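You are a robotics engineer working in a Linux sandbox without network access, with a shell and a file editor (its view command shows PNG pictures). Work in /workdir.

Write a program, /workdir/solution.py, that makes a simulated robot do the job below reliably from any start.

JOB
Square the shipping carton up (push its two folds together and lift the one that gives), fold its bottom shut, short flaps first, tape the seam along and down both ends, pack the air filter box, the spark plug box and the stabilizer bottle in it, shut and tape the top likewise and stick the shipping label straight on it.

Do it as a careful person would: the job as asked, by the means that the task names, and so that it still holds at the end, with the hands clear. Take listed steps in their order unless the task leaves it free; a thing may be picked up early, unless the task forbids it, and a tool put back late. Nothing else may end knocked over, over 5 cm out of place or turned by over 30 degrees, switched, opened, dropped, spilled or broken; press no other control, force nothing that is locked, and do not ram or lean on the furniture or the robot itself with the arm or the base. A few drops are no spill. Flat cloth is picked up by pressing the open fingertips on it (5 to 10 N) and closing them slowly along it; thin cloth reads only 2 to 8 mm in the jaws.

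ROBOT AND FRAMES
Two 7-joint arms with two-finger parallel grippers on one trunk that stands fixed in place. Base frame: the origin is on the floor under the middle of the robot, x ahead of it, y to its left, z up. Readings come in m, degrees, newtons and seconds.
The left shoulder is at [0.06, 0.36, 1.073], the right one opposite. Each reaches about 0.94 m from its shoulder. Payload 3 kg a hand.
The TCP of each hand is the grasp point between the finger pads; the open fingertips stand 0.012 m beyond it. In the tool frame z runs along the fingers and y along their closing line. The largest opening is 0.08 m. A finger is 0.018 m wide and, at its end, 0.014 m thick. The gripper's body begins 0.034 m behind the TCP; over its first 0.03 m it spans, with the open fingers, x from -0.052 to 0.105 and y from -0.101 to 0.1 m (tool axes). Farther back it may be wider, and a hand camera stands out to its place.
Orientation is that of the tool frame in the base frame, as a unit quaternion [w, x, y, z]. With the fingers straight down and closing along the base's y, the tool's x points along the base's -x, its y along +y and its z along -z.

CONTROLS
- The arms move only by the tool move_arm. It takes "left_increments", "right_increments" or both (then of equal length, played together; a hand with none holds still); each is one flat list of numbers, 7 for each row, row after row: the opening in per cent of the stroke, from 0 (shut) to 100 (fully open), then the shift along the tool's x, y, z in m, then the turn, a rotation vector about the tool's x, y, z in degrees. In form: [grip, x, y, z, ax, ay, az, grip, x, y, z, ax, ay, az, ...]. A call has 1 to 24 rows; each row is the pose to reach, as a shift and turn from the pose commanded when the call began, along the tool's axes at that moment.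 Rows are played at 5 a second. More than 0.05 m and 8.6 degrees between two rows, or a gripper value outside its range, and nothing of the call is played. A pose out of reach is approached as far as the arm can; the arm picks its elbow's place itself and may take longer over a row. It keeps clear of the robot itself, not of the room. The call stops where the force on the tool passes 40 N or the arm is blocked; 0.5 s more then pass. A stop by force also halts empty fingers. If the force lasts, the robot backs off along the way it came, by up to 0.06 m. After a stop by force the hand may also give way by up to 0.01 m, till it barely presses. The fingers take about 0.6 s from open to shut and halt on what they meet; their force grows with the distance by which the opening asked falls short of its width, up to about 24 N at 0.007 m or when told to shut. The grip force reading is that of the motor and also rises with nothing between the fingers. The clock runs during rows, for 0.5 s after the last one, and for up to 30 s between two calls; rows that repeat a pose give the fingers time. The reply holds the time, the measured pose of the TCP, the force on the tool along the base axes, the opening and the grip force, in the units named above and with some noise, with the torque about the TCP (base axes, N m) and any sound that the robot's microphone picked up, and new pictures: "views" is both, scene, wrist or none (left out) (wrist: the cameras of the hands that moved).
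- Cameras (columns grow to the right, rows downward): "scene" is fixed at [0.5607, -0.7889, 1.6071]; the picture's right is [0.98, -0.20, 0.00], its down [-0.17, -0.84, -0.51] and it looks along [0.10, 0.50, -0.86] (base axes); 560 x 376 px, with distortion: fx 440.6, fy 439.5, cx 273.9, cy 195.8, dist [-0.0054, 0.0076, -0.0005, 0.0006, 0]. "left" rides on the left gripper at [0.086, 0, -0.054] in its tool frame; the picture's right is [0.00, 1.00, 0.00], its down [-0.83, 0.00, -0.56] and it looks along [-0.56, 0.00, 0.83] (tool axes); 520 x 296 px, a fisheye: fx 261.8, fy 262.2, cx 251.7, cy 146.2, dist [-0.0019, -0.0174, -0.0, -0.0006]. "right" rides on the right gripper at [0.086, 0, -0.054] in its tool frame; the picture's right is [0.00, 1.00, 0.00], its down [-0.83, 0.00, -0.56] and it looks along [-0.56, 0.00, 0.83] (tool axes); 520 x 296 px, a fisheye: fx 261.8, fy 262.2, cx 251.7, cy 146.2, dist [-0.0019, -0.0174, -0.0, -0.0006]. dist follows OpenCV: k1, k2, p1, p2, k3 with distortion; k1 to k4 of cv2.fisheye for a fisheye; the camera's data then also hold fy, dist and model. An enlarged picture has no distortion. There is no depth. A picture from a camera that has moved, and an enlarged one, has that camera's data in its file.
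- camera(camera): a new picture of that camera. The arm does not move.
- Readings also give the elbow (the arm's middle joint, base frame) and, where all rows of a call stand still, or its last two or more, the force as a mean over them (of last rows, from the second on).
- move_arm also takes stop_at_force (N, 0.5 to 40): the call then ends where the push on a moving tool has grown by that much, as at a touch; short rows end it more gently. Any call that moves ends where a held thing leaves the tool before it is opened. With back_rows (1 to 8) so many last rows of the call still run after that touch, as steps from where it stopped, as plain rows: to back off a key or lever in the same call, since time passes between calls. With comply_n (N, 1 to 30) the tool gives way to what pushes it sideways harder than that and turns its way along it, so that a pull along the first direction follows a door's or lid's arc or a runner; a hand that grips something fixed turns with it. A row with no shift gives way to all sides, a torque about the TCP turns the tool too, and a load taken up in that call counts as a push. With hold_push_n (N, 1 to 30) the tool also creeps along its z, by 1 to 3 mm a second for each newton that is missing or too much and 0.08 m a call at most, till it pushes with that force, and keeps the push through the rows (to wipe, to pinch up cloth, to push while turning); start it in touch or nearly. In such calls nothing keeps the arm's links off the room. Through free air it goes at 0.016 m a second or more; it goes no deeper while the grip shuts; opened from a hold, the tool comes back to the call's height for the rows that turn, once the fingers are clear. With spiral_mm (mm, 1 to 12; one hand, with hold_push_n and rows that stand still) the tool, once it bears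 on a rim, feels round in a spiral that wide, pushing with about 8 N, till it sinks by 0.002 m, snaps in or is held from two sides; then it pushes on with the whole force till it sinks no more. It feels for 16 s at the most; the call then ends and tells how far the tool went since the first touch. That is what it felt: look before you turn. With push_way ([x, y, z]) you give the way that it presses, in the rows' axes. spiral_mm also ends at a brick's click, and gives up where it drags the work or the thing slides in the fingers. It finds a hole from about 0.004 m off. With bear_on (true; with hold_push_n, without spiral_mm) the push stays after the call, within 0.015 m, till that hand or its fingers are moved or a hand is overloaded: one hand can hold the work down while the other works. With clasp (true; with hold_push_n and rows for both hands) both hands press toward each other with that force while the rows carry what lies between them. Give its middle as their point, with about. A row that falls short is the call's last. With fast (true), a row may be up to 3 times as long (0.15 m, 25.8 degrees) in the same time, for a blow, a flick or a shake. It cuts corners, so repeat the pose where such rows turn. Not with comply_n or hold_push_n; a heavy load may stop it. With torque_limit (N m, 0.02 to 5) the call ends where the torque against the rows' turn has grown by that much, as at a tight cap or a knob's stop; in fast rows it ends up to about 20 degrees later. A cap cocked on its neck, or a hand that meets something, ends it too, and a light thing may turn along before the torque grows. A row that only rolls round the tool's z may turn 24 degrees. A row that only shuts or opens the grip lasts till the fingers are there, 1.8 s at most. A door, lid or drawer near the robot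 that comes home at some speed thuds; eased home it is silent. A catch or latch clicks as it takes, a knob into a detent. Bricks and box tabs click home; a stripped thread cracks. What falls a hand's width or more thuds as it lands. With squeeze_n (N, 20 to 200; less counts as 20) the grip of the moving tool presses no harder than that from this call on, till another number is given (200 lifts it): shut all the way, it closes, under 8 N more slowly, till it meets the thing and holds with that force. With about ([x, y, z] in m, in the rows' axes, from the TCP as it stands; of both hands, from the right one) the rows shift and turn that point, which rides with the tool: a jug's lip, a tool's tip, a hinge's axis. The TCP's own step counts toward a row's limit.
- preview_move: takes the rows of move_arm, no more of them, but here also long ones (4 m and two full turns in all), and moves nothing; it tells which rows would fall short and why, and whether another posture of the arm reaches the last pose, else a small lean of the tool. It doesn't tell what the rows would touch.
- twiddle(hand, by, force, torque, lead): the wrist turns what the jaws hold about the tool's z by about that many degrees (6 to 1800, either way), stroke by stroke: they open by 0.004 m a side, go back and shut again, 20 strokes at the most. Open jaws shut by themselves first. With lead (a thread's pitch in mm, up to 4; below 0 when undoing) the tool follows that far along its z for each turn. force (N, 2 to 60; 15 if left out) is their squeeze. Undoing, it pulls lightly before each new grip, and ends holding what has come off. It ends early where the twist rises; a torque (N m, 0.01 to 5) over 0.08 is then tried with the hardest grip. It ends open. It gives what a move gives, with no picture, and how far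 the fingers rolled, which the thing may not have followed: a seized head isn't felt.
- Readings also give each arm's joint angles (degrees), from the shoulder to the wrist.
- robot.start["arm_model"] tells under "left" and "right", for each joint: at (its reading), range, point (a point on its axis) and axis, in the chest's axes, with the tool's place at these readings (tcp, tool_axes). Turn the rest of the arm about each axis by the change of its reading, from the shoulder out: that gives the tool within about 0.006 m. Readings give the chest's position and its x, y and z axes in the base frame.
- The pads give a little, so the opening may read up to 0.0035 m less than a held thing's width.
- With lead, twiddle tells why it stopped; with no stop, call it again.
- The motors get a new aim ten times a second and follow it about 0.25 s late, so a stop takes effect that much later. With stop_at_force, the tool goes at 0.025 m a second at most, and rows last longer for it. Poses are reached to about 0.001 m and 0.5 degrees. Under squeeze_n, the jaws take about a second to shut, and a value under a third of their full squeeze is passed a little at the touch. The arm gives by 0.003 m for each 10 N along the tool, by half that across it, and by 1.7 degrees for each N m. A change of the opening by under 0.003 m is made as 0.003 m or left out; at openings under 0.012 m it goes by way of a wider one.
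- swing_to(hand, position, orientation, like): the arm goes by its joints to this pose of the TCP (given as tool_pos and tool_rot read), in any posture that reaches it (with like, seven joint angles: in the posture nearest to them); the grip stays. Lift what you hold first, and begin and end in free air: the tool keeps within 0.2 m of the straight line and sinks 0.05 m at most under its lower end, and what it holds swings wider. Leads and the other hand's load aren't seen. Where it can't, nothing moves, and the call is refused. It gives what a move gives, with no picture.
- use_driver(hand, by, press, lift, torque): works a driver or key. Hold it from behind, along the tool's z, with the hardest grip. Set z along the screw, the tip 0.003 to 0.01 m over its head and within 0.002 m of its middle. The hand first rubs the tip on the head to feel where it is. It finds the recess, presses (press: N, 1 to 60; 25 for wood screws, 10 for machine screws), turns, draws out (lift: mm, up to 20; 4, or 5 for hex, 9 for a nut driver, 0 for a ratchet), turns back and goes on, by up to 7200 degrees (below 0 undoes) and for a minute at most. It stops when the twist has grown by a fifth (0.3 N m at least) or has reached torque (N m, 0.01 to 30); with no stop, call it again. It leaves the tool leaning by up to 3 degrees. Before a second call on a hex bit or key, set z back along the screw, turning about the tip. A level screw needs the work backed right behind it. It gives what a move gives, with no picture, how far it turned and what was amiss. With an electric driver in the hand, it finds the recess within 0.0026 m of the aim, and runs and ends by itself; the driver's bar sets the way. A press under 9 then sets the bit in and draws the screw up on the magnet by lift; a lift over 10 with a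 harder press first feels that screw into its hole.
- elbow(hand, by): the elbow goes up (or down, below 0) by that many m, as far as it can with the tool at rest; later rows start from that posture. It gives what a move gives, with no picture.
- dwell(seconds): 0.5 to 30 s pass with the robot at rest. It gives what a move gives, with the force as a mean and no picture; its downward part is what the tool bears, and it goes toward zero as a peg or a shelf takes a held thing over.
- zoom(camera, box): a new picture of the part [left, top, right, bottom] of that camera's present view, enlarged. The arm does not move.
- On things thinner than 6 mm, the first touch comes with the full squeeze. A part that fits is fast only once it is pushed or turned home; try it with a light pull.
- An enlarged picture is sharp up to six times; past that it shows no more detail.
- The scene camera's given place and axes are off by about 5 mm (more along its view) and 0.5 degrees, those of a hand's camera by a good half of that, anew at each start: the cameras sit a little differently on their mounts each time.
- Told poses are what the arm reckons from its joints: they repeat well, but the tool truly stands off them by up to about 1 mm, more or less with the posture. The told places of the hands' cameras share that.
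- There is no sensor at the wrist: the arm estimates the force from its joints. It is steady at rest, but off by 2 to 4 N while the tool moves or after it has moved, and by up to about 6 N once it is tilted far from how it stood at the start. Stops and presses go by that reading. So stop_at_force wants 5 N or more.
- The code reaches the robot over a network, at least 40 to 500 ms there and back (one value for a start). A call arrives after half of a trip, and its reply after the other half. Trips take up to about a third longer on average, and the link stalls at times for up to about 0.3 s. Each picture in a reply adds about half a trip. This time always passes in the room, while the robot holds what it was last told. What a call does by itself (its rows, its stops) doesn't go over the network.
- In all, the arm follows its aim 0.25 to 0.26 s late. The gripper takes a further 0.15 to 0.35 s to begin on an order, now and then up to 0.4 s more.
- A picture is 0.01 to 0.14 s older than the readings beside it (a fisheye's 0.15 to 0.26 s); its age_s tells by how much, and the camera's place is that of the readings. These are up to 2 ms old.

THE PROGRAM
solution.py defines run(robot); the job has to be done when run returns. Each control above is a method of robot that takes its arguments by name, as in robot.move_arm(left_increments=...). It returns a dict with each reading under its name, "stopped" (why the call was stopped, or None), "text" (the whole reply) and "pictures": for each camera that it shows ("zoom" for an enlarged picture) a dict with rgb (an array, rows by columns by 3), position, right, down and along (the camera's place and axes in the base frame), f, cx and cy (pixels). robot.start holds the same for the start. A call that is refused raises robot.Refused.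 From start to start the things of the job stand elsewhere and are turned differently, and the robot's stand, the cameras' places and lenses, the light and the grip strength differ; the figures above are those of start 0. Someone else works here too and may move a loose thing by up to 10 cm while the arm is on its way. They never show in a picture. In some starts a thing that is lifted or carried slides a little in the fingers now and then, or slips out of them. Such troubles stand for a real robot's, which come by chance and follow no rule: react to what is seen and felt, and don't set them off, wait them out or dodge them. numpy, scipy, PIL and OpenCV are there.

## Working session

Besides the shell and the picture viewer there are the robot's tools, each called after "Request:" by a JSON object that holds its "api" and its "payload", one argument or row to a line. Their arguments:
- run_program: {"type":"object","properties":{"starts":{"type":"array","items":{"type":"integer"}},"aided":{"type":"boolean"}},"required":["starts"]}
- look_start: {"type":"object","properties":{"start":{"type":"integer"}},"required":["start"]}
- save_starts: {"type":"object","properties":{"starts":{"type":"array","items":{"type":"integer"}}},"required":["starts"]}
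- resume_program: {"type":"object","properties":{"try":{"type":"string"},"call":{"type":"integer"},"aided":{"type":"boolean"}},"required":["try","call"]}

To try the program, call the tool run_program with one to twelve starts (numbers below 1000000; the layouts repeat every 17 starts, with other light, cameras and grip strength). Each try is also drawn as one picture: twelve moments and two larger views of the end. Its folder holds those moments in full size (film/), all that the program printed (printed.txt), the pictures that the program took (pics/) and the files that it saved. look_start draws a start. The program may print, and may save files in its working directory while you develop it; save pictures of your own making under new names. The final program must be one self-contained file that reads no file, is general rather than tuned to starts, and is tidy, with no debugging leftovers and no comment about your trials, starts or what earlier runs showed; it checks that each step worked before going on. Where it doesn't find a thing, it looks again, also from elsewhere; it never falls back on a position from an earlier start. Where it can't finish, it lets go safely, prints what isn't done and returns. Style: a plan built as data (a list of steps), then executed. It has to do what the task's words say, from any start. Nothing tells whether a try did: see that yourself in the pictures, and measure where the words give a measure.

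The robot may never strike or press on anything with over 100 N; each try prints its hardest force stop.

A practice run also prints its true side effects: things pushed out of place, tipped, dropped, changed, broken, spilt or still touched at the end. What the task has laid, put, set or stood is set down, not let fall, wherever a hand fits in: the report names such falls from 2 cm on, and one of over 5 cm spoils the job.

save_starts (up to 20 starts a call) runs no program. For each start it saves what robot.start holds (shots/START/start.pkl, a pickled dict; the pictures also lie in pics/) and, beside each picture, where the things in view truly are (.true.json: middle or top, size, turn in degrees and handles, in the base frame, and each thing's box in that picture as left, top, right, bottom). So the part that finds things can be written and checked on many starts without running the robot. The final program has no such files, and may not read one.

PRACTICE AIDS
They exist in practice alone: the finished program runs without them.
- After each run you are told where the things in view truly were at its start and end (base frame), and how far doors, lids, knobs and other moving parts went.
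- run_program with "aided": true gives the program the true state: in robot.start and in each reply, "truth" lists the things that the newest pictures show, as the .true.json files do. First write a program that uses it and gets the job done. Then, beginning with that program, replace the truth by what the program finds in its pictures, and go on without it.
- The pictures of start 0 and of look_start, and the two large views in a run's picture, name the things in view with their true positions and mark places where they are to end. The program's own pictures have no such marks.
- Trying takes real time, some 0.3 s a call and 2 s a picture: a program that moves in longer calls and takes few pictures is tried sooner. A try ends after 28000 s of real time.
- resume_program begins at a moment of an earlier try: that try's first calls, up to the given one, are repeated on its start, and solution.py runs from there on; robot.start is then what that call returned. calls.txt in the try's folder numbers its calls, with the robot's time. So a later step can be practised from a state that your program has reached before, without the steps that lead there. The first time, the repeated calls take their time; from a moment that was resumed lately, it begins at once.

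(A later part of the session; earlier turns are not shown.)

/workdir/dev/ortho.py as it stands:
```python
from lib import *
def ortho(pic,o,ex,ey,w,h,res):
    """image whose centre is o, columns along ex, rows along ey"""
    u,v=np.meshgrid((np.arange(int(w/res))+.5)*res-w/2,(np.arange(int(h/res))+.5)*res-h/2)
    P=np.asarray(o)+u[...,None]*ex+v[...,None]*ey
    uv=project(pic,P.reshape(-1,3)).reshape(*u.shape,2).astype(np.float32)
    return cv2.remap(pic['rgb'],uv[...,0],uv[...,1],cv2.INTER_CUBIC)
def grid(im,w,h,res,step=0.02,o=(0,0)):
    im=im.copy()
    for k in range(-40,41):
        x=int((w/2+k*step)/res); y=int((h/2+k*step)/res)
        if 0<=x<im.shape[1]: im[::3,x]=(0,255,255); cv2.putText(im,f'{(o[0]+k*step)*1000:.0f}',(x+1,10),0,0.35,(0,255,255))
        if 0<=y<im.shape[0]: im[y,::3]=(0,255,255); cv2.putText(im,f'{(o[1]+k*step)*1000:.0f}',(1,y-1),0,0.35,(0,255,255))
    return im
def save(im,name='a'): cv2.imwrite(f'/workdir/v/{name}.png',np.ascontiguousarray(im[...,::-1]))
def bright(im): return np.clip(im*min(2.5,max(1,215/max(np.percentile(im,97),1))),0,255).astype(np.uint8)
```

```bash
cd /workdir; cat src/f_sight.py src/g_things.py
```

```text
# ---------------------------------------------------------------- seeing

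OPPONENTS = np.array([[1 / 3, 1 / 3, 1 / 3], [1.2, -1.2, 0], [0.5, 0.5, -1]], np.float32)
CHANCE = 0.3


def edge_filter(degrees):
    """A kernel that gives the slope across a line of this direction."""
    x, y = np.meshgrid(np.arange(-6, 7), np.arange(-6, 7))
    c, s = cos_sin(degrees)
    along, across = x * c + y * s, y * c - x * s
    kernel = across * np.exp(-(along / 2.8) ** 2 / 2 - across ** 2 / 2)
    return (kernel / (kernel * across).sum()).astype(np.float32)


def telling(slope, usual):
    """From 0 to 1: how far a slope of colour stands out from the usual one."""
    return slope ** 2 / (slope ** 2 + usual ** 2)


@functools.lru_cache(maxsize=None)
def edge_samples(half, is_round, spacing):
    """Points on a solid's edges: place, direction, the two faces' normals, and 1 on a smooth side."""
    half, rows = np.array(half), []

    def line(middle, axis, one, other, smooth):
        count = int(2 * (half @ axis) / spacing + 0.4)
        for f in (np.arange(count) + 0.5) / max(count, 1) * 2 - 1:
            rows.append([*middle + f * half * axis, *axis, *one, *other, smooth])

    if is_round:
        for turn in range(0, 360, 10):
            line(half * heading(turn), Z, heading(turn - 5) / half, heading(turn + 5) / half, 1)
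        for turn, end in itertools.product(np.arange(0, 360, np.degrees(spacing / half[0])), (-Z, Z)):
            rows.append([*half * (heading(turn) + end), *unit(half * heading(turn + 90)), *heading(turn) / half, *end, 0])
    else:
        for (axis, u, v), s, t in itertools.product(((X, Y, Z), (Y, Z, X), (Z, X, Y)), (-1, 1), (-1, 1)):
            line(half * (s * u + t * v), axis, s * u, t * v, 0)
    return np.array(rows)


def hidden(points, eye, solids):
    """Which of the points a solid hides from the eye."""
    blocked = np.zeros(len(points), bool)
    for solid in solids:
        start = (points - solid.c) @ solid.R
        way = (eye - solid.c) @ solid.R - start + 1e-9
        half = np.maximum(solid.half * ([0.7, 0.7, 1] if solid.round else 1) - 0.0005, 0)
        one, other = (-half - start) / way, (half - start) / way
        enter, leave = np.minimum(one, other).max(1), np.maximum(one, other).min(1)
        blocked |= (enter < leave) & (leave > 0) & (enter < 1)
    return blocked


class View:
    """A picture of a hand's fisheye camera.

    `mount` holds how that camera is shifted and turned from where it is said to be, and
    `blockers` the solids that are known to stand in the picture.
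    """

    def __init__(self, picture, hand_pose, mount, blockers=()):
        self.p = np.array(picture["position"])
        self.R = aim(picture["along"], np.array(picture["right"]))
        self.f = np.array([picture["f"], picture["fy"]])
        self.centre = np.array([picture["cx"], picture["cy"]])
        self.bend = [*picture["dist"][::-1], 1]
        self.mount, self.blockers = mount, list(blockers)
        rgb = np.asarray(picture["rgb"], np.float32)
        self.size = np.array(rgb.shape[1::-1])
        self.usable = self.unmasked(hand_pose)
        self.rgb = rgb / self.cast(rgb, hand_pose)
        self.colours = self.rgb @ OPPONENTS.T
        self.edge_maps = self.map_edges()

    def behind(self, solids):
        view = copy.copy(self)
        view.blockers = self.blockers + list(solids)
        return view

    def stand(self):
        return self.p + self.R @ self.mount[:3], self.R @ from_vector(self.mount[3:])

    def project(self, points):
        p, R = self.stand()
        x, y, z = np.moveaxis((points - p) @ R, -1, 0)
        r = np.hypot(x, y) + 1e-9
        theta = np.minimum(np.arctan2(r, z), 1.4)
        scale = theta * np.polyval(self.bend, theta ** 2) / r
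        return np.stack([x * scale, y * scale], -1) * self.f + self.centre

    def on_level(self, pixels, z):
        """Where the rays of pixels meet the level z."""
        p, R = self.stand()
        xy = (pixels - self.centre) / self.f
        theta = bent = np.linalg.norm(xy, axis=-1, keepdims=True) + 1e-9
        for _ in range(6):
            theta = bent / np.polyval(self.bend, theta ** 2)
        rays = np.concatenate([xy / bent * np.sin(theta), np.cos(theta)], -1) @ R.T
        return p + rays * (z - p[2]) / np.minimum(rays[..., 2:], -0.05)

    def patch(self, points, margin=0):
        """A mask of what the hull of some points covers."""
        mask = np.zeros(self.size[::-1], np.uint8)
        hull = cv2.convexHull(np.round(self.project(points)).astype(np.int32))
        cv2.fillConvexPoly(mask, hull, 1)
        if margin:
            cv2.polylines(mask, [hull], True, int(margin > 0), 2 * abs(margin))
        return mask > 0

    def unmasked(self, hand_pose):
        """The pixels that show the room, and not the fingers or the lens's rim."""
        x, y = np.meshgrid(*map(np.arange, self.size))
        usable = np.hypot(x - self.centre[0], y - self.centre[1]) < 1.04 * self.f[0]
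        for finger in np.split(placed(fingers(hand_pose.grip), hand_pose), 2):
            usable &= ~self.patch(finger, 11)
        usable[:2] = usable[-2:] = usable[:, :2] = usable[:, -2:] = False
        return usable

    def cast(self, rgb, hand_pose):
        """The colour that grey has in this picture, as the fingers' links show it."""
        link = slab((0, .01, .014, .024, -.012), (0, .01, .014, .024, -.028), 0.01) + half_gap(hand_pose.grip) * Y
        grey = np.median(rgb[self.patch(placed(link, hand_pose)) | self.patch(placed(link * [1, -1, 1], hand_pose))], 0)
        return np.clip((grey + 3) / (grey + 3).mean(), 0.65, 1.4)

    def lookup(self, image, pixels, *layer):
        u, v = np.moveaxis(np.clip(pixels + 0.5, 0, self.size - 1).astype(int), -1, 0)
        return image[(*layer, v, u)]

    def sees(self, points, solids=()):
        return (self.lookup(self.usable, self.project(points))
                & ~hidden(points, self.stand()[0], [*solids, *self.blockers]))

    def map_edges(self):
        """For eight directions, how near each pixel lies to an edge that runs that way."""
        light = cv2.GaussianBlur(self.colours[..., 0], (0, 0), 3) + 10
        slopes = np.array([np.linalg.norm(cv2.filter2D(self.colours, -1, edge_filter(turn)), axis=-1) / light
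                           for turn in np.arange(8) * 22.5])
        maps = telling(slopes, 0.02 + 2 * np.median(slopes)) * (slopes / (slopes.max(0) + 1e-6)) ** 2
        maps = np.array([cv2.GaussianBlur(cv2.dilate(m, np.ones((3, 3))), (0, 0), 1.5) for m in maps])
        maps[:, ~self.usable] = CHANCE
        return maps

    def outline(self, solids, spacing, only=None):
        """The solids' edges in sight: each point's solid, its place in that solid, in the room, and its direction."""
        eye, parts = self.stand()[0], []
        for i in range(len(solids)) if only is None else only:
            c, R, half, is_round = solids[i]
            rows = edge_samples(tuple(half), is_round, spacing)
            toward = (eye - c) @ R - rows[:, :3]
            one, other = ((toward * rows[:, k:k + 3]).sum(1) > 0 for k in (6, 9))
            rows = rows[np.where(rows[:, 12], one != other, one | other)]
            parts.append(np.column_stack([np.full(len(rows), i), rows[:, :3], rows[:, :3] @ R.T + c, rows[:, 3:6] @ R.T]))
        rows = np.vstack(parts)
        rows = rows[self.sees(rows[:, 4:7], solids)]
        return rows[:, 0].astype(int), rows[:, 1:4], rows[:, 4:7], rows[:, 7:]

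    def support(self, points, directions):
        """How much more than chance the picture shows edges at these points."""
        pixels = self.project(points)
        step = self.project(points + 0.002 * directions) - pixels
        layer = np.round(np.arctan2(step[..., 1], step[..., 0]) * 8 / np.pi).astype(int) % 8
        return self.lookup(self.edge_maps, pixels, layer) - CHANCE

    def nearest_edges(self, points, directions, spacing, reach):
        """The picture's edges within `reach` pixels: normals, distances along them from the origin, and weights."""
        pixels = self.project(points)
        along = self.project(points + spacing * directions) - pixels
        normals = along[:, ::-1] * [-1, 1] / (np.linalg.norm(along, axis=1, keepdims=True) + 1e-9)
        offsets = np.arange(-10.5, 10.6, 0.5)
        grid = pixels[:, None] + offsets[:, None] * normals[:, None]
        profile = np.mean([cv2.remap(self.colours, np.float32(grid + k * along[:, None]), None, cv2.INTER_LINEAR,
                                     borderMode=cv2.BORDER_REPLICATE) for k in np.linspace(-0.9, 0.9, 7)], 0)
        slope = np.linalg.norm(profile[:, 4:] - profile[:, :-4], axis=-1) / 2 / (profile[..., :1].mean(1) + 10)
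        before, peak, after, offsets = slope[:, :-2], slope[:, 1:-1], slope[:, 2:], offsets[3:-3]
        usual = 0.012 + 2.5 * np.percentile(peak, 40, axis=1, keepdims=True)
        merit = telling(peak, usual) * (peak >= before) * (peak > after) * (np.abs(offsets) <= reach)
        best = np.arange(len(points)), (merit * np.exp(-(offsets / reach) ** 2)).argmax(1)
        shift = 0.25 * (after - before)[best] / np.maximum((2 * peak - before - after)[best], 1e-6)
        return normals, (normals * pixels).sum(1) + offsets[best[1]] + np.clip(shift, -0.5, 0.5), merit[best]

    def painted(self, paint):
        """The pixels that have a colour."""
        r, g, b = np.moveaxis(cv2.GaussianBlur(self.rgb, (0, 0), 0.8) / np.median(self.colours[..., 0]) + 0.03, -1, 0)
        return paint(r, g, b) & self.usable

    def spots(self, paint, z):
        """Where blobs of a colour lie, if they lie at the height z."""
        mask = cv2.morphologyEx(np.uint8(self.painted(paint)), cv2.MORPH_CLOSE, np.ones((5, 5)))
        _, _, stats, middles = cv2.connectedComponentsWithStats(mask)
        return list(self.on_level(middles[1:][stats[1:, cv2.CC_STAT_AREA] > 40], z))

    def stands_out(self, solids, paint):
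        """How much more of a colour there is on the solids than just round them, and on how many pixels."""
        inside = np.any([self.patch(skin(solid), -1) for solid in solids], 0) & self.usable
        ring = np.any([self.patch(skin(solid), 6) & ~self.patch(skin(solid), 1) for solid in solids], 0) & ~inside
        mask = self.painted(paint)
        return mask[inside].sum() / (inside.sum() + 20) - mask[ring].sum() / ((ring & self.usable).sum() + 20), inside.sum()


def agreement(views, solids, spacing=0.006):
    """Which share of the solids' outline the pictures show, and on how many points that rests."""
    shown = [np.zeros(0)]
    for view in views:
        _, _, points, directions = view.outline(solids, spacing)
        if len(points):
            shown.append(view.nearest_edges(points, directions, spacing, 1.5)[2])
    shown = np.concatenate(shown)
    return shown.sum() / max(len(shown), 1), len(shown)


def fit(views, model, guess, spread, spacing=0.006, reaches=(7, 5, 3, 2, 2), noise=2.0):
    """The parameters, within about `spread` of a guess, that lay the model's solids on the pictures' edges."""
    guess, spread = np.array(guess, float), np.array(spread, float)
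    values = guess.copy()
    for reach in reaches:
        solids, marks = model(values), []
        for view in views:
            index, local, points, directions = view.outline(solids, spacing)
            if len(points):
                marks.append((view, index, local, *view.nearest_edges(points, directions, spacing, reach)))
        if not marks:
            break

        def misses(values):
            c, R = (np.array(part) for part in list(zip(*model(values)))[:2])
            return np.concatenate([(view.project(c[i] + np.einsum("nij,nj->ni", R[i], local)) * normals).sum(1) - wanted
                                   for view, i, local, normals, wanted, _ in marks])

        miss, merit = misses(values), np.concatenate([mark[-1] for mark in marks])
        J = np.array([(misses(values + 0.002 * nudge) - miss) / 0.002 for nudge in np.diag(spread)]).T
        step = np.zeros(len(values))
        for _ in range(4):
            weights = merit / (1 + ((miss + J @ step) / (0.35 * reach)) ** 2) / noise ** 2
            step = -np.linalg.solve(J.T * weights @ J + np.eye(len(values)), J.T * weights @ miss + (values - guess) / spread)
        values = values + step * spread
    return values


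def scan(views, solids, pivot, span, turns, count=4, pitch=0.007, spacing=0.012):
    """The likeliest shifts (within ±span) and turns about a pivot of solids that stand on the table."""
    steps = [np.arange(-(s // pitch), s // pitch + 1) * pitch for s in np.broadcast_to(span, 2)]
    places = np.array(list(itertools.product(*steps, turns)), np.float32)
    outlines = [(view, *view.outline(solids, spacing)[2:]) for view in views]
    total = sum(len(points) for _, points, _ in outlines)
    for wanted, keep in ((40, 0.04), (300, 1)):
        c, s = cos_sin(places[:, 2:])
        score = np.zeros(len(places))
        for view, points, directions in outlines:
            pick = np.random.default_rng(0).permutation(len(points))[:len(points) * wanted // max(total, 1) + 1]
            for rows in np.array_split(np.arange(len(places)), len(places) // 3000 + 1):
                turned = [np.stack(np.broadcast_arrays(c[rows] * x - s[rows] * y, s[rows] * x + c[rows] * y, z), -1)
                          for x, y, z in ((points[pick] - pivot).T, directions[pick].T)]
                score[rows] += view.support(turned[0] + pivot + places[rows, None] * [1, 1, 0], turned[1]).sum(1)
        places = places[np.argsort(-score)[:max(200, int(keep * len(places)))]]
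    radius = np.sqrt(np.mean([np.sum((skin(solid) - pivot)[:, :2] ** 2, 1) for solid in solids]))
    best = []
    while len(places) and len(best) < count:
        best.append(places[0].astype(float))
        places = places[np.linalg.norm((places - places[0]) * [1, 1, np.radians(radius)], axis=1) > 0.018]
    return best


# ---------------------------------------------------------------- the things on the table

UPRIGHT = np.eye(3)
ON_EDGE, ON_END = frame(X, Z), frame(Z, Y)
AIR_FILTER, SPARK_PLUG, BOTTLE = GOODS = "air filter box", "spark plug box", "stabilizer bottle"
GUN, FEEDER, LABEL, LEAFLET = "tape gun", "label feeder", "shipping label", "leaflet"
LEAFLET_SLOPE = blend(X, Z, 62)

# solids, of which the first `painted` have the colour; stances as (axes, height); yaws to try
Kind = namedtuple("Kind", "solids painted paint stances yaws")


def white(r, g, b):
    return (b > 1.3) & (b > 0.78 * r)


KINDS = {
    AIR_FILTER: Kind([block(0 * X, UPRIGHT, 0.0575, 0.027, 0.016)], 1, lambda r, g, b: b > 1.7 * r,
                     [(UPRIGHT, 0.016), (ON_EDGE, 0.027), (ON_END, 0.0575)], (0, 45, 90, 135)),
    SPARK_PLUG: Kind([block(0 * X, UPRIGHT, 0.045, 0.013, 0.013)], 1, lambda r, g, b: (b < 0.42 * g) & (g > 0.72 * r),
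                     [(UPRIGHT, 0.013), (ON_END, 0.045)], (0, 45, 90, 135)),
    BOTTLE: Kind([drum(-0.015 * Z, UPRIGHT, 0.021, 0.0245), drum(0.032 * Z, UPRIGHT, 0.0125, 0.0075)], 1,
                 lambda r, g, b: (g > 1.3 * r) & (g > 1.2 * b),
                 [(UPRIGHT, 0.0395), (ON_END, 0.021)], range(0, 360, 45)),
    GUN: Kind([Box(np.array([-0.09, -0.0155, 0]), frame(Y, Z), np.array([0.012, 0.018, 0.063]), True),
               drum([0.036, 0.01, 0.0245], UPRIGHT, 0.038, 0.0005), drum([0.036, 0.01, -0.001], UPRIGHT, 0.0535, 0.025),
               drum(ROLLER, UPRIGHT, 0.0123, 0.026)], 2, lambda r, g, b: (r > 2.1 * g) & (r > 2 * b) & (b > 0.6 * g),
              [(UPRIGHT, 0.029)], (-45, 0, 45)),
    FEEDER: Kind([block(0 * X, UPRIGHT, 0.057, 0.038, 0.0002), block([0.026, 0, -0.038], UPRIGHT, 0.059, 0.06, 0.037)],
                 1, white, [(UPRIGHT, 0.075)], (-45, 0, 45)),
    LABEL: Kind([block(0 * X, UPRIGHT, 0.057, 0.038, 0.0002)], 1, white, [(UPRIGHT, 0)], (0, 45, 90, 135)),
    LEAFLET: Kind([block(0 * X, frame(LEAFLET_SLOPE, Y), 0.1485, 0.21, 0.0005)], 1, white,
                  [(UPRIGHT, 0.1485 * LEAFLET_SLOPE[2])], (0,))}


class Thing:
    """A rigid thing of a known kind, with its middle c and its axes M."""

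    def __init__(self, name, c, M):
        self.name, self.c, self.M = name, np.array(c, float), M
        self.kind = KINDS[name]

    def moved(self, dx, dy, turn):
        return Thing(self.name, self.c + [dx, dy, 0], level(turn) @ self.M)

    def solids(self):
        return [s._replace(c=self.c + self.M @ s.c, R=self.M @ s.R) for s in self.kind.solids]

    def skin(self):
        return np.vstack([skin(solid) for solid in self.solids()])

    def likeness(self, views):
        """How well the pictures bear the thing out, by its outline and its colour: about 1.4 at best."""
        solids = self.solids()
        share, count = agreement(views, solids, 0.004)
        contrast, pixels = np.array([view.stands_out(solids[:self.kind.painted], self.kind.paint) for view in views]).T
        return share * count / (count + 10) + contrast @ np.sqrt(pixels) / (np.sqrt(pixels).sum() + 1e-9)


def snapped(views, thing, spacing=0.004):
    """The thing shifted and turned a little, till it lies on the pictures' edges."""
    return thing.moved(*fit(views, lambda v: thing.moved(*v).solids(), [0, 0, 0], [0.01, 0.01, 6], spacing))


def find(name, views, places, span, base=TABLE):
    """The best match for a thing near any of the places, and its likeness."""
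    kind, matches = KINDS[name], [(0, None)]
    size = np.ptp(Thing(name, 0 * X, UPRIGHT).skin(), axis=0).max()
    turns = np.linspace(-22.5, 22.5, int(size / 0.016) + 2)
    for place in places:
        near = [view for view in views if view.sees(place + 0.02 * np.array([X, -X, Y, -Y])).sum() > 1]
        near = sorted(near, key=lambda view: np.linalg.norm(view.p - place))[:3]
        for (M, height), yaw in itertools.product(kind.stances if near else (), kind.yaws):
            thing = Thing(name, at_height(place, base + height), level(yaw) @ M)
            if name == BOTTLE and M is UPRIGHT and yaw:
                continue
            for shift in scan(near, thing.solids(), thing.c, span, turns, 1 + (size > 0.2), 0.005, size / 20):
                match = snapped(near, thing.moved(*shift))
                matches.append((match.likeness(near), match))
    return max(matches, key=lambda match: match[0])


def coloured_places(name, views, within):
    """The places that pass a test and show a thing's colour."""
    kind, places = KINDS[name], []
    for view in views:
        for spot in view.spots(kind.paint, TABLE + kind.stances[0][1]):
            if within(spot) and all(np.linalg.norm(spot - place) > 0.03 for place in places):
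                places.append(spot)
    return places


def table_front(views):
    """The x at which the grey floor gives way to the brown table."""
    xs = np.arange(0.4, 0.7, 0.004)
    grid = np.array(list(itertools.product(xs, np.arange(-0.7, 0.2, 0.01), [TABLE])))
    blue, seen = np.zeros((2, len(xs)))
    for view in views:
        rgb, sees = view.lookup(view.rgb, view.project(grid)) + 1, view.sees(grid)
        blue += (sees * np.clip(rgb[:, 2] / rgb[:, 0], 0.6, 0.9)).reshape(len(xs), -1).sum(1)
        seen += sees.reshape(len(xs), -1).sum(1)
    fall = np.correlate((blue + 0.75) / (seen + 1), [1] * 5 + [-1] * 5, "valid")
    return xs[fall.argmax() + 5]
```

```bash
cd /workdir; for f in dbg rec recs per off ops lay; do echo "#### $f"; cat dev/$f.py; done
```

```text
#### dbg
np.set_printoptions(precision=4, suppress=True, linewidth=170)
TRUTH={}; FRESH={}
_call=Rig.call
def _take(r):
    t=r.get('truth')
    if t:
        if isinstance(t,dict): t=t.get('things',[])
        FRESH.clear(); FRESH.update({x['name'].replace('shipping carton ',''):x for x in t}); TRUTH.update(FRESH)
def _c(self,control,**a):
    r=_call(self,control,**a); _take(r)
    for l in r['text'].splitlines():
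        if l.startswith('heard'): print('   **',l)
    if r.get('stopped'): print('   STOP',r['stopped'],round(self.reading['clock'],1))
    if control=='swing_to': print('   swing',a['hand'],np.round(a['like']),'->',self.joints(a['hand']).round())
    return r
Rig.call=_c
def show(g,tag='',cam=None):
    if cam: g.call('camera',camera=cam)
    o=f"{tag} t={g.reading['clock']:.0f}"
    for h in HANDS: o+=f" | {h[0]} e{np.round((g.pose(h).p-g.told[h].p)*1000)} {g.miss(h)[1]:.1f} F{g.force(h).round(0)} g{g.gap(h)*1000:.1f} q{g.joints(h).round().astype(int)}"
    print(o)
    if cam:
        c,w=FRESH.get('shipping carton'),FRESH.get('back wall')
        print('    ',' '.join(f"{''.join(w[0] for w in n.split())}={t['now']:.0f}" for n,t in sorted(FRESH.items()) if 'now' in t),*([(np.array(c['centre'])+w['centre'])/2,c['yaw'],c['tilt']] if c and w else []))
def goods(): print('    ',[(k[:3],v['centre'],v['yaw'],v['tilt']) for k,v in FRESH.items() if k[:3] in('air','spa','sta') or k=='shipping label'])
def true_carton(flaps,far,z=0.7922):
    c,w=TRUTH['shipping carton'],TRUTH['back wall']; p=(np.array(c['centre'])+w['centre'])/2; y=c['yaw']
    y=wrap(y,180) if abs(wrap(y,180))<45 else wrap(y+90,180)-90
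    return Carton(at_height(p,z),level(y),flaps,far)
def tbox(n):
    t=TRUTH[n]; return Box(np.array(t['centre']),level(t['yaw']),np.array(t['size'])/2)
def lookpose(eye,target,up=-Z):
    a=unit(np.array(target)-eye); r=unit(np.cross(a,up)); d=np.cross(a,r)
    R=np.column_stack([r,d,a])@np.array([[0,1,0],[-0.829,0,-0.559],[-0.559,0,0.829]])
    return Pose(np.array(eye)-R@[0.086,0,-0.054],R,100)
#### rec
import pickle as _pk
def _plain(v):
    if isinstance(v,dict): return {k:_plain(x) for k,x in v.items()}
    if isinstance(v,(list,tuple)): return [_plain(x) for x in v]
    if v is None or isinstance(v,(str,int,float,bool,np.ndarray,np.generic)): return v
    return dict(_plain(vars(v)),_class=type(v).__name__)
def record(tag,**kw):
    with open('rec.pkl','ab') as f: f.write(_pk.dumps(_plain(dict(tag=tag,**kw))))
#### recs
import pickle,glob
def recs(run):
    out=[]
    with open(glob.glob(f'/workdir/runs/{run}*/rec.pkl')[0] if '/' not in run else run,'rb') as f:
        while True:
            try: out.append(pickle.load(f))
            except EOFError: return out
def sheet(ims,cols=3,name='a'):
    import cv2,numpy as np
    h=max(i.shape[0] for i in ims); w=max(i.shape[1] for i in ims)
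    ims=[np.pad(i,((0,h-i.shape[0]),(0,w-i.shape[1]),(0,0))) for i in ims]
    ims+=[ims[0]*0]*(-len(ims)%cols)
    cv2.imwrite(f'/workdir/v/{name}.png',np.vstack([np.hstack(ims[i:i+cols]) for i in range(0,len(ims),cols)])[...,::-1])
#### per
import sys; sys.path.insert(0,'/workdir/dev')
exec(open('/workdir/dev/off.py').read())
from recs import recs,sheet
def tr(t):
    if not t: return {}
    return {x['name'].replace('shipping carton ',''):x for x in (t['things'] if isinstance(t,dict) else t)}
def survey_views(run):
    M={h:np.zeros(6) for h in HANDS}; V=[]; T={}
    for r in recs(run):
        if r['tag']=='pic':
            p,R,g=r['told'][r['hand']]; v=View(r['pic'],Pose(p,R,grip_for(r['gap'])),M[r['hand']]); v.hand=r['hand']; V.append(v); T.update(tr(r['truth']))
    return V,M,T
def draw(v,solids,k=1,mask=False,spacing=0.004):
    im=np.clip(v.rgb*(210/np.percentile(v.rgb,97)),0,255).astype(np.uint8)
    if mask: im[~v.usable]//=2
    if k!=1: im=cv2.resize(im,None,fx=k,fy=k,interpolation=cv2.INTER_CUBIC)
    if solids:
        P=v.outline(solids,spacing)[2]
        for u,w in (v.project(P)+.5)*k-.5: cv2.circle(im,(int(round(u)),int(round(w))),0 if k<2 else 1,(0,255,255),-1)
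    return im
def calibrated(run):
    V,M,T=survey_views(run); t=T['shipping carton']; K=lying(np.array(t['centre'])+0.075*heading(t['yaw']),t['yaw'],2)
    def model(q):
        M['left'][:]=q[3:9]; M['right'][:]=q[9:]; return K.moved(*q[:3]).solids()
    q=fit(V,model,[0]*15,[.02,.02,5]+([.003]*3+[.0055]*3)*2,reaches=(9,7,5,3,2,2),noise=4); model(q)
    return V,T,K.moved(*q[:3])
#### off
import glob,pickle,time
exec(''.join(open(f).read() for f in sorted(glob.glob('/workdir/src/[a-z]_*.py'))))
np.set_printoptions(precision=3, suppress=True, linewidth=170)
class Fake:
    class Refused(Exception): pass
    def __init__(s,n): s.start=pickle.load(open(f'/workdir/shots/{n}/start.pkl','rb'))
G=Rig(Fake(14))
def feas(h,poses,boxes=(),q=False):
    d=densify(poses); o=[(round(G.ease(h,d,q0,list(boxes))),tuple(int(v) for v in q0.round())) for q0 in G.arms[h].postures(poses[0])]
    b=max(o,default=(-9,None)); return b if q else b[0]
def clr(poses,boxes): return round(1000*min(clearance(placed(hand_shape(p.grip),p),boxes) for p in densify(poses)))
def low(poses): return round(min(placed(hand_shape(p.grip),p)[:,2].min() for p in densify(poses)),3)
#### ops
from lib import *
HA,HN=0.1133,0.0783
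def cs(d): return np.cos(np.radians(d)),np.sin(np.radians(d))
def tip(c0,M0,c1,off,w0,p=25,sq=0.0,lo=0.1265,hi=0.1265,g=50):
    a=M0[:,0]; n=np.cross(Z,a); W={-1:[],1:[]};C=[]; cp,sp=cs(p)
    K=[0,*np.linspace(0,90,14),90]
    for k,ph in enumerate(K):
        Q=rot(-a,ph); M=Q@M0; c=c0+(c1-c0)*ph/90
        low=abs(M[2,1])*HN+abs(M[2,2])*(lo if M[2,2]>0 else hi); c=np.array([c[0],c[1],0.74+low+(0.012 if 0<k<len(K)-1 else 0)])
        w=Q@(Z*cs(w0)[0]+n*cs(w0)[1]); P=c+M@off
        for s in W:
            R=aim(-s*a*cp-w*sp,w); W[s].append((P+s*a*(HA-sq)-R@np.array([0.009,0,0.0123]),R,g))
        C.append((c,M))
    return W[-1],W[1],C
def sh(w,d): return (w[0]+d,*w[1:])
def do_tip(b,c0,M0,c1,off,w0,**k):
    a=M0[:,0]; L,R,C=tip(c0,M0,c1,off,w0,sq=0.004,**k)
    b.move(left=[sh(L[0],-0.03*a+0.12*Z),sh(L[0],-0.02*a)],right=[sh(R[0],0.03*a+0.12*Z),sh(R[0],0.02*a)],hold=1); b.show('pre')
    b.move(left=L[0],right=R[0],step=0.006,hold=2,views='scene'); b.rep('clasp')
    b.move(left=L[1],right=R[1],step=0.006,hold=2,views='scene'); b.rep('lift')
    b.move(left=L[2:8],right=R[2:8],step=0.01,turn=4,hold=0,views='scene'); b.rep('half')
    b.move(left=L[8:],right=R[8:],step=0.006,turn=4,hold=2,views='scene'); b.rep('down')
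    b.move(left=[sh(L[-1],-0.02*a),sh(L[-1],-0.04*a+0.15*Z)],right=[sh(R[-1],0.02*a),sh(R[-1],0.04*a+0.15*Z)],step=0.02,hold=1,views='both'); b.rep('free')
def tipbox(g,side):
    return np.array([(x,side*(g*0.0004+y),z) for x in(-.009,.009) for y in(0,.014) for z in(0.0123,0.0)])
def touch(R,pts,P,m):
    """TCP so that the lowest of pts along m lies at P (mean of the ties)"""
    W=pts@R.T; h=W@m; w=np.exp(-(h-h.min())/0.001); q=(W*w[:,None]).sum(0)/w.sum(); q=q+m*(h.min()-q@m)
    return P-q
def short_path(c,a,s,ths,rs,lams,dn=0.0,g=100,xs=-1):
    o=s*a; n=np.cross(Z,a); H=c+0.11*o+0.0445*Z+dn*n; W=[]
    for th,r,lam in zip(ths,rs,lams):
        d=Z*cs(th)[0]-o*cs(th)[1]; m=o*cs(th)[0]+Z*cs(th)[1]
        R=aim(-(Z*cs(lam)[0]+o*cs(lam)[1]),xs*n); side=np.sign(R[:,1]@-o)
        W.append((touch(R,tipbox(g,side),H+r*d+0.0033*m,m),R,g))
    return W
def long_path(c,a,s,ths,rs,lams,da=0.0,g=100,xs=1):
    n=np.cross(Z,a); o=s*n; H=c+0.075*o+0.0505*Z+da*a; W=[]
    pts=np.vstack([tipbox(g,1),tipbox(g,-1)])
    for th,r,lam in zip(ths,rs,lams):
        d=Z*cs(th)[0]-o*cs(th)[1]; m=o*cs(th)[0]+Z*cs(th)[1]
        R=aim(-(Z*cs(lam)[0]+o*cs(lam)[1]),xs*o)
        W.append((touch(R,pts,H+r*d+0.0033*m,m),R,g))
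    return W
def carry(c0,y0,c1,y1,p=13,sq=0.004,g=50,w=0,up=0.012,dz=0.0):
    L=[];R=[]; cp,sp=cs(p); K=[0,*np.linspace(0,1,8),1]
    for k,f in enumerate(K):
        a=rot(Z,y0+(y1-y0)*f)@X; n=np.cross(Z,a); P=c0+(c1-c0)*f+Z*(dz+(up if 0<k<len(K)-1 else 0)); ww=Z*cs(w)[0]+n*cs(w)[1]
        for s,W in((-1,L),(1,R)):
            M=aim(-s*a*cp-ww*sp,ww); W.append((P+s*a*(HA-sq)-M@np.array([0.009,0,0.0123]),M,g))
    return L,R
def pinch_path(c,a,sn,sa,ths,r=0.06,p=25,depth=0.006,g=0,xs=1):
    """long flap on side sn pinched at its end sa"""
    n=np.cross(Z,a); o=sn*n; e=sa*a; H=c+0.075*o+0.0505*Z+(0.107-depth)*e; W=[]
    for th in ths:
        d=Z*cs(th)[0]-o*cs(th)[1]; m=o*cs(th)[0]+Z*cs(th)[1]
        W.append((H+r*d+0.00165*m,aim(-e*cs(p)[0]-d*cs(p)[1],xs*d),g))
    return W
ROLLER=np.array([0.143,-0.053,0.0]); BLADE=np.array([0.1316,-0.026,0.0])
def gun_grasp(gam,u=-0.041,w=0.0):
    """tool pose in the gun frame (u,v,w)"""
    return np.array([u,-0.0155,w]),aim(-Z*cs(gam)[0]+X*cs(gam)[1],-X)
def gun_pose(P,t,be,gr,g=0):
    """roller centre at P, travelling along t, tilt be"""
    u=-Z*cs(be)[0]+t*cs(be)[1]; v=-t*cs(be)[0]-Z*cs(be)[1]; G=np.column_stack([u,v,np.cross(u,v)])
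    return (P+G@(gr[0]-ROLLER),G@gr[1],g)
def straddle(c,a,s,th,lam,half,press=0.0):
    t=-a; R=aim(-(Z*cs(lam)[0]+t*cs(lam)[1]),t); ct,st=cs(th)
    z=0.0505+((0.075-half)*ct+0.0033)/st-press
    return (c+s*t+z*Z-R@np.array([0.009,0,0.0123]),R,half/0.0004)
def flap_pinch(c,yaw,sn,g,dz=0.0,depth=0.018,top=0.1265,xs=-1):
    a=rot(Z,yaw)@X; n=np.cross(Z,a)
    return (c+sn*0.0767*n+Z*(top-depth+dz),aim(-Z,xs*a),g)
def roll_pose(top,t,s,phi,be,N,gr,h=0.0,d=0.0):
    """roller pressing with N on the lane; phi=-90 start wall, 0 top, 90 end wall"""
    m=Z*cs(phi)[0]+t*cs(phi)[1]; u=-Z*cs(be+11.5)[0]+t*cs(be+11.5)[1]; v=np.cross(np.cross(t,Z),u)
    P=top+s*t+h*Z+0.010*m+d*np.cross(t,Z)-N*(0.00036*(m@u)*u+0.0018*(m@v)*v)+0.002*Z
    return gun_pose(P,t,be,gr)
def side_hold(top,a,s,press,lam=45,off=0.055,g=100):
    n=np.cross(Z,a); R=aim(-(Z*cs(lam)[0]+n*cs(lam)[1]),n)
    return (top-s*a+off*n-press*Z-R@np.array([0.009,0,0.0123]),R,g)
def cpath(c0,M0,c1,M1,n=10,up=0.012,lo=0.0522,via=None):
    """carton poses; M columns a,n,open-top direction"""
    rv=Rot.from_matrix(M1@M0.T).as_rotvec(); out=[]
    for k,f in enumerate([0,*np.linspace(0,1,n+1),1]):
        M=Rot.from_rotvec(rv*f).as_matrix()@M0; c=c0+(c1-c0)*f
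        low=abs(M[2,0])*HA+abs(M[2,1])*HN+abs(M[2,2])*(lo if M[2,2]>0 else 0.1265)
        out.append((np.array([c[0],c[1],0.74+low+(up if 0<k<n+2 else 0)]),M))
    return out
def held(path,P,R,g):
    c0,M0=path[0]; return [(c+M@M0.T@(P-c0),M@M0.T@R,g) for c,M in path]
def clasp(c,n,off,w,half=HN,p=13,sq=0.004):
    """left (+n side) and right hand poses"""
    o=[]
    for s in(1,-1):
        R=aim(-s*n*cs(p)[0]-w*cs(p)[1],w); o.append((c+off+s*n*(half-sq)-R@np.array([0.009,0,0.0123]),R))
    return o
def end_pinch(c,a,sa,sn,th,r,p,depth,g,dz=0.0,out=0.0):
    """fingers on the end sa of long flap sn; r = height of the lowest finger corner over the hinge"""
    n=np.cross(Z,a); o=sn*n; e=sa*a; d=Z*cs(th)[0]-o*cs(th)[1]; m=o*cs(th)[0]+Z*cs(th)[1]
    H=c+0.075*o+0.0505*Z+(0.107-depth+out)*e+dz*Z
    return (H+(r+0.0123*cs(p)[1]+0.009*cs(p)[0])*d+0.00165*m,aim(-e*cs(p)[0]-d*cs(p)[1],d),g)
def top_pinch(c,yaw,sn,th,g,dz=0.0,back=0.0,depth=0.014,xs=-1):
    a=rot(Z,yaw)@X; o=sn*np.cross(Z,a); d=Z*cs(th)[0]-o*cs(th)[1]; m=o*cs(th)[0]+Z*cs(th)[1]
    return (c+0.075*o+(0.0505+dz)*Z+(0.076-depth+back)*d+0.00165*m,aim(-d,xs*a),g)
def box_grasp(top,yaw,along,delta,dz=0.002):
    """x of the tool points to the gripped end; delta = camera-down pitch"""
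    u=rot(Z,yaw)@X
    return (np.array(top)+along*u+dz*Z,aim(-u*cs(delta)[1]-Z*cs(delta)[0],u))
def drop_pose(c,w,x,s,z,ph,rho):
    l=np.cross(Z,w); return (np.array([c[0],c[1],z])+x*w+s*l,rot(w,rho)@aim(w*cs(ph)[1]-Z*cs(ph)[0],w))
def spread(c,o,half,hz,th,r=0.058,lam=25,g=60,back=0.0):
    R=aim(-Z*cs(lam)[0]-o*cs(lam)[1],o); d=Z*cs(th)[0]-o*cs(th)[1]
    return (c+half*o+hz*Z+r*d-R@np.array([0.009,0,0.0123+back]),R,g)
def do_spread(b,c,half,hz,mx):
    def W(*L): return {h:[spread(c,o,half,hz,t,back=k) for t,k in L] for h,o in(('left',Y),('right',-Y))}
    w=W((14,0.05)); b.move(left=[sh(w['left'][0],0.06*Y+0.05*Z),w['left'][0]],right=[sh(w['right'][0],-0.06*Y+0.05*Z),w['right'][0]],hold=1)
    b.move(**W((14,0)),step=0.015,hold=1)
    b.move(**W(*[(t,0) for t in np.linspace(0,mx,8)]),step=0.01,hold=10)
    b.move(**W(*[(u,0) for u in np.linspace(mx,-15,6)],(-15,0.08)),step=0.015,hold=2,views='wrist'); b.rep('spread')
def do_turn(b,c0,y0,c1,y1,sn,th):
    P=lambda f,g,dz=0,back=0: top_pinch(c0+(c1-c0)*f,y0+(y1-y0)*f,sn,th,g,dz,back)
    b.move(right=P(0,50,back=0.06))
    b.move(right=[P(0,50)]*2+[P(0,0)]*5+[P(0,0,0.002)],step=0.02)
    b.move(right=[P(f,0,0.002) for f in np.linspace(0,1,11)]+[P(1,0)],turn=5,hold=1)
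    b.move(right=[P(1,40)]*3+[P(1,40,back=0.06)],hold=1,views='wrist'); b.rep('turned')
def push(c,o,half,hz,th,r,lam,g=60):
    d=Z*cs(th)[0]-o*cs(th)[1]; m=o*cs(th)[0]+Z*cs(th)[1]; R=aim(-(Z*cs(lam)[0]+o*cs(lam)[1]),-o)
    return (touch(R,np.vstack([tipbox(g,1),tipbox(g,-1)]),c+half*o+hz*Z+r*d+0.0033*m,m),R,g)
#### lay
import sys,json,glob,pickle; sys.path.insert(0,'/workdir/dev')
from ortho import *
def truth(n):
    T={}
    for f in glob.glob(f'/workdir/shots/{n}/pics/*.true.json'):
        d=json.load(open(f))
        for x in (d if isinstance(d,list) else d['things']): T[x['name'].replace('shipping carton ','')]=x
    return T
if __name__=='__main__':
  ims=[]
  for n in range(17):
    T=truth(n); p=loadpic(f'/workdir/shots/{n}/pics/000_scene'); res=0.0028; o=np.array([0.8,-0.2,0.745])
    im=bright(ortho(p,o,-Y,-X,1.12,0.72,res)).copy()
    px=lambda P:(int((0.56-(P[1]-o[1]))/res),int((0.36-(P[0]-o[0]))/res))
    s=f'{n:2d}'
    for k,col in(('air filter box',(0,128,255)),('spark plug box',(255,255,0)),('stabilizer bottle',(0,255,0)),('label feeder',(255,0,255)),('red tape gun',(255,0,0)),('shipping label',(255,255,255)),('shipping carton',(0,255,255))):
        if k not in T: s+=f' | {k[:3]} --'; continue
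        t=T[k]; c=np.array(t['centre']); a=rot(Z,t['yaw'])@X; m=np.cross(Z,a); sz=t['size']
        if k=='shipping carton': c=c+0.075*a; sz=[0.37,0.253]
        cv2.polylines(im,[np.array([px(c+a*i*sz[0]/2+m*j*sz[1]/2) for i,j in((1,1),(1,-1),(-1,-1),(-1,1))])],True,col,1)
        s+=f" | {k.split()[-1][:3] if 'ship' in k or 'gun' in k else k[:3]} {c[0]*1000:.0f},{c[1]*1000:.0f},{t['yaw']:.0f}"
    for x in(0.6,0.8): im[px((x,0))[1],::4]=255
    for y in(0,-0.4): im[::4,px((0,y))[0]]=255
    cv2.putText(im,str(n),(3,18),0,0.7,(255,255,0),2); ims.append(im); print(s)
  ims+= [ims[0]*0]*3
  save(np.vstack([np.hstack(ims[i:i+4]) for i in range(0,20,4)]))
```

View /workdir/start0/pics/000_scene.png

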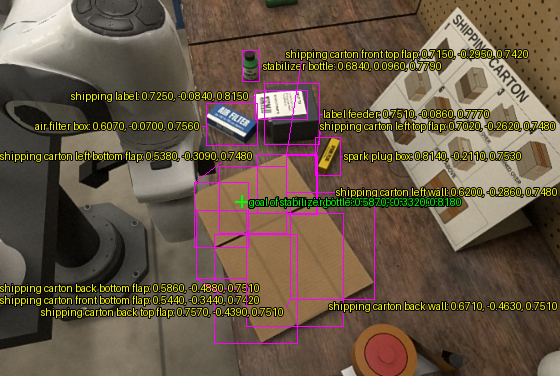

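```bash
cd /workdir; python3 dev/lay.py; python3 -c "
import pickle,numpy as np
np.set_printoptions(precision=3,suppress=True)
L=pickle.load(open('dev/layouts.pkl','rb'))
for n,l in (L.items() if isinstance(L,dict) else enumerate(L)):
    print(n,l['flat'],l['front'],[(k[:5],v[0],round(np.degrees(np.arctan2(v[1][1,0],v[1][0,0])))) for k,v in l.items() if k in('tape gun','leaflet','label feeder')])
"; ls runs | tail -70 | tr '\n' ' '; ls /tmp/*.py
```

```text
 0 | air 607,-70,-45 | spa 814,-211,-126 | sta 684,96,-14 | lab 751,-86,-94 | red -- | lab 725,-84,-94 | car 651,-391,-74
 1 | air 647,80,89 | spa 762,9,80 | sta 728,122,100 | lab 892,67,-92 | red -- | lab 866,68,-92 | car 710,-296,-74
 2 | air 671,218,-23 | spa 742,-15,-103 | sta 620,-55,-74 | lab 865,70,-73 | red -- | lab 840,63,-73 | car 745,-296,-87
 3 | air 668,95,-101 | spa 765,59,130 | sta 778,201,17 | lab -- | red -- | lab 900,75,-90 | car 760,-255,-90
 4 | air 696,-135,172 | spa 712,63,16 | sta 631,-30,-91 | lab -- | red -- | lab 829,-72,-114 | car 730,-430,-77
 5 | air 601,70,82 | spa 604,-158,-117 | sta 753,154,19 | lab 772,21,-66 | red -- | lab 748,11,-66 | car 754,-329,-94
 6 | air 638,186,140 | spa 739,68,-42 | sta 746,226,20 | lab -- | red -- | lab 850,75,-90 | car 738,-259,-98
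 7 | air 677,-52,-168 | spa 717,-132,-174 | sta 655,86,89 | lab 902,-14,-94 | red -- | lab 876,-12,-94 | car 751,-389,-94
 8 | air 781,136,147 | spa 687,17,-120 | sta 896,199,-169 | lab -- | red -- | lab 902,42,-87 | car 691,-250,-83
 9 | air 688,-75,94 | spa 920,-175,-134 | sta 676,45,-7 | lab -- | red -- | lab 790,17,-82 | car 716,-388,-73
10 | air 805,106,30 | spa 739,-17,-20 | sta 670,96,-91 | lab -- | red -- | lab 850,-25,-90 | car 710,-355,-90
11 | air 619,-6,-98 | spa 728,9,105 | sta 730,100,-145 | lab 875,121,-62 | red -- | lab 852,109,-62 | car 765,-347,-90
12 | air 631,18,40 | spa 736,9,86 | sta 810,176,-146 | lab 856,41,-90 | red -- | lab 830,41,-90 | car 652,-295,-93
13 | air 641,86,139 | spa 743,155,82 | sta 605,204,166 | lab -- | red -- | lab 903,78,-116 | shi --
14 | air 626,103,55 | spa 751,49,20 | sta 834,151,73 | lab -- | red -- | lab 865,33,-108 | car 661,-268,-93
15 | air 661,-83,178 | spa 756,88,1 | sta 617,-5,87 | lab 817,-78,-84 | red -- | lab 792,-81,-84 | car 687,-350,-83
16 | air 631,77,-9 | spa 626,-32,-31 | sta 760,157,-172 | lab 876,25,-90 | red -- | lab 850,25,-90 | car 710,-305,-90
0 (array([ 0.649, -0.387,  0.746]), -73.8608590165041) 0.45200000000000007 [('tape ', array([ 0.757, -0.691,  0.769]), 14), ('label', array([ 0.723, -0.083,  0.815]), -5), ('leafl', array([ 1.061, -0.279,  0.871]), 6)]
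1 (array([ 0.709, -0.298,  0.746]), -74.83671305006878) 0.5320000000000001 [('tape ', array([ 0.791, -0.642,  0.769]), 10), ('label', array([0.869, 0.066, 0.815]), -2), ('leafl', array([ 1.042, -0.309,  0.871]), 1)]
2 (array([ 0.741, -0.303,  0.746]), -87.17760871031311) 0.5240000000000001 [('tape ', array([ 0.742, -0.556,  0.769]), 16), ('label', array([0.835, 0.057, 0.815]), 16), ('leafl', array([ 1.047, -0.287,  0.871]), 1)]
3 (array([ 0.763, -0.256,  0.746]), -89.71981718334393) 0.5800000000000002 [('tape ', array([ 0.796, -0.606,  0.769]), 10), ('label', array([0.896, 0.075, 0.815]), 0), ('leafl', array([ 1.112, -0.259,  0.871]), 0)]
4 (array([ 0.727, -0.429,  0.746]), -76.98692179892086) 0.44400000000000006 [('tape ', array([ 0.833, -0.773,  0.769]), 16), ('label', array([ 0.825, -0.073,  0.815]), -24), ('leafl', array([ 1.   , -0.443,  0.871]), 7)]
5 (array([ 0.754, -0.33 ,  0.746]), -94.25986247877032) 0.5280000000000001 [('tape ', array([ 0.863, -0.667,  0.769]), 12), ('label', array([0.745, 0.009, 0.815]), 24), ('leafl', array([ 1.019, -0.29 ,  0.871]), 7)]
6 (array([ 0.737, -0.26 ,  0.746]), -98.25990220589134) 0.5240000000000001 [('tape ', array([ 0.737, -0.603,  0.769]), 10), ('label', array([0.849, 0.075, 0.815]), 0), ('leafl', array([ 1.054, -0.255,  0.871]), 0)]
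7 (array([ 0.753, -0.388,  0.746]), -94.25685929711324) 0.5320000000000001 [('tape ', array([ 0.725, -0.662,  0.769]), 7), ('label', array([ 0.879, -0.011,  0.815]), -5), ('leafl', array([ 1.019, -0.423,  0.871]), 7)]
8 (array([ 0.691, -0.253,  0.746]), -83.17898628801855) 0.5760000000000002 [('tape ', array([ 0.784, -0.565,  0.769]), 32), ('label', array([0.912, 0.038, 0.815]), 4), ('leafl', array([ 1.09 , -0.17 ,  0.871]), 1)]
9 (array([ 0.714, -0.386,  0.746]), -72.3651855569315) 0.45600000000000007 [('tape ', array([ 0.872, -0.652,  0.769]), 1), ('label', array([0.787, 0.021, 0.815]), 8), ('leafl', array([ 1.117, -0.35 ,  0.871]), 4)]
10 (array([ 0.712, -0.358,  0.746]), -89.43987671605744) 0.5920000000000002 [('tape ', array([ 0.741, -0.697,  0.769]), 10), ('label', array([ 0.847, -0.027,  0.815]), 0), ('leafl', array([ 1.054, -0.355,  0.871]), 0)]
11 (array([ 0.767, -0.346,  0.746]), -89.82077869025377) 0.5720000000000002 [('tape ', array([ 0.746, -0.659,  0.769]), -48), ('label', array([0.852, 0.11 , 0.815]), 28), ('leafl', array([ 1.031, -0.257,  0.871]), -19)]
12 (array([ 0.651, -0.296,  0.746]), -92.97233091334743) 0.4760000000000001 [('tape ', array([ 0.782, -0.647,  0.769]), 22), ('label', array([0.836, 0.038, 0.815]), 0), ('leafl', array([ 1.035, -0.281,  0.871]), 15)]
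13 (array([ 0.697, -0.267,  0.746]), -115.71829937295021) 0.5240000000000001 [('tape ', array([ 0.759, -0.61 ,  0.769]), -4), ('label', array([0.901, 0.079, 0.815]), -26), ('leafl', array([ 0.992, -0.274,  0.871]), -10)]
14 (array([ 0.653, -0.27 ,  0.746]), -93.26291596033367) 0.5240000000000001 [('tape ', array([ 0.791, -0.516,  0.769]), 2), ('label', array([0.859, 0.033, 0.815]), -19), ('leafl', array([ 1.073, -0.228,  0.871]), -4)]
15 (array([ 0.686, -0.352,  0.746]), -82.89349978656138) 0.5280000000000001 [('tape ', array([ 0.766, -0.635,  0.769]), 21), ('label', array([ 0.795, -0.082,  0.815]), 6), ('leafl', array([ 1.05 , -0.302,  0.871]), 0)]
16 (array([ 0.708, -0.305,  0.746]), -90.09858574681415) 0.5240000000000001 [('tape ', array([ 0.737, -0.652,  0.769]), 10), ('label', array([0.849, 0.024, 0.815]), -1), ('leafl', array([ 1.055, -0.307,  0.871]), 0)]
011_start14 012_start16 013_start16 014_start16 015_start16 016_start16 017_start14 018_start14 019_start14 020_start14 021_start14 022_start14 023_start14 024_start14 025_start14 026_start14 027_start14 028_start14 029_start14 030_start14 031_start16 032_start14 033_start14 034_start14 035_start14 036_start14 037_start14 038_start14 039_start14 040_start14 041_start14 042_start14 043_start14 044_start14 045_start14 046_start14 047_start14 048_start14 049_start14 050_start14 051_start14 052_start14 053_start14 054_start14 055_start14 056_start14 057_start14 058_start14 059_start14 060_start14 061_start14 062_start14 063_start14 064_start14 065_start14 066_start14 067_start14 068_start0 068_start1 068_start2 068_start3 068_start4 068_start5 068_start6 068_start7 068_start8 069_start0 069_start13 069_start4 069_start8 /tmp/e.py
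/tmp/s1.py
/tmp/s2.py
/tmp/t.py
/tmp/t1.py
/tmp/t2.py
/tmp/t3.py
```

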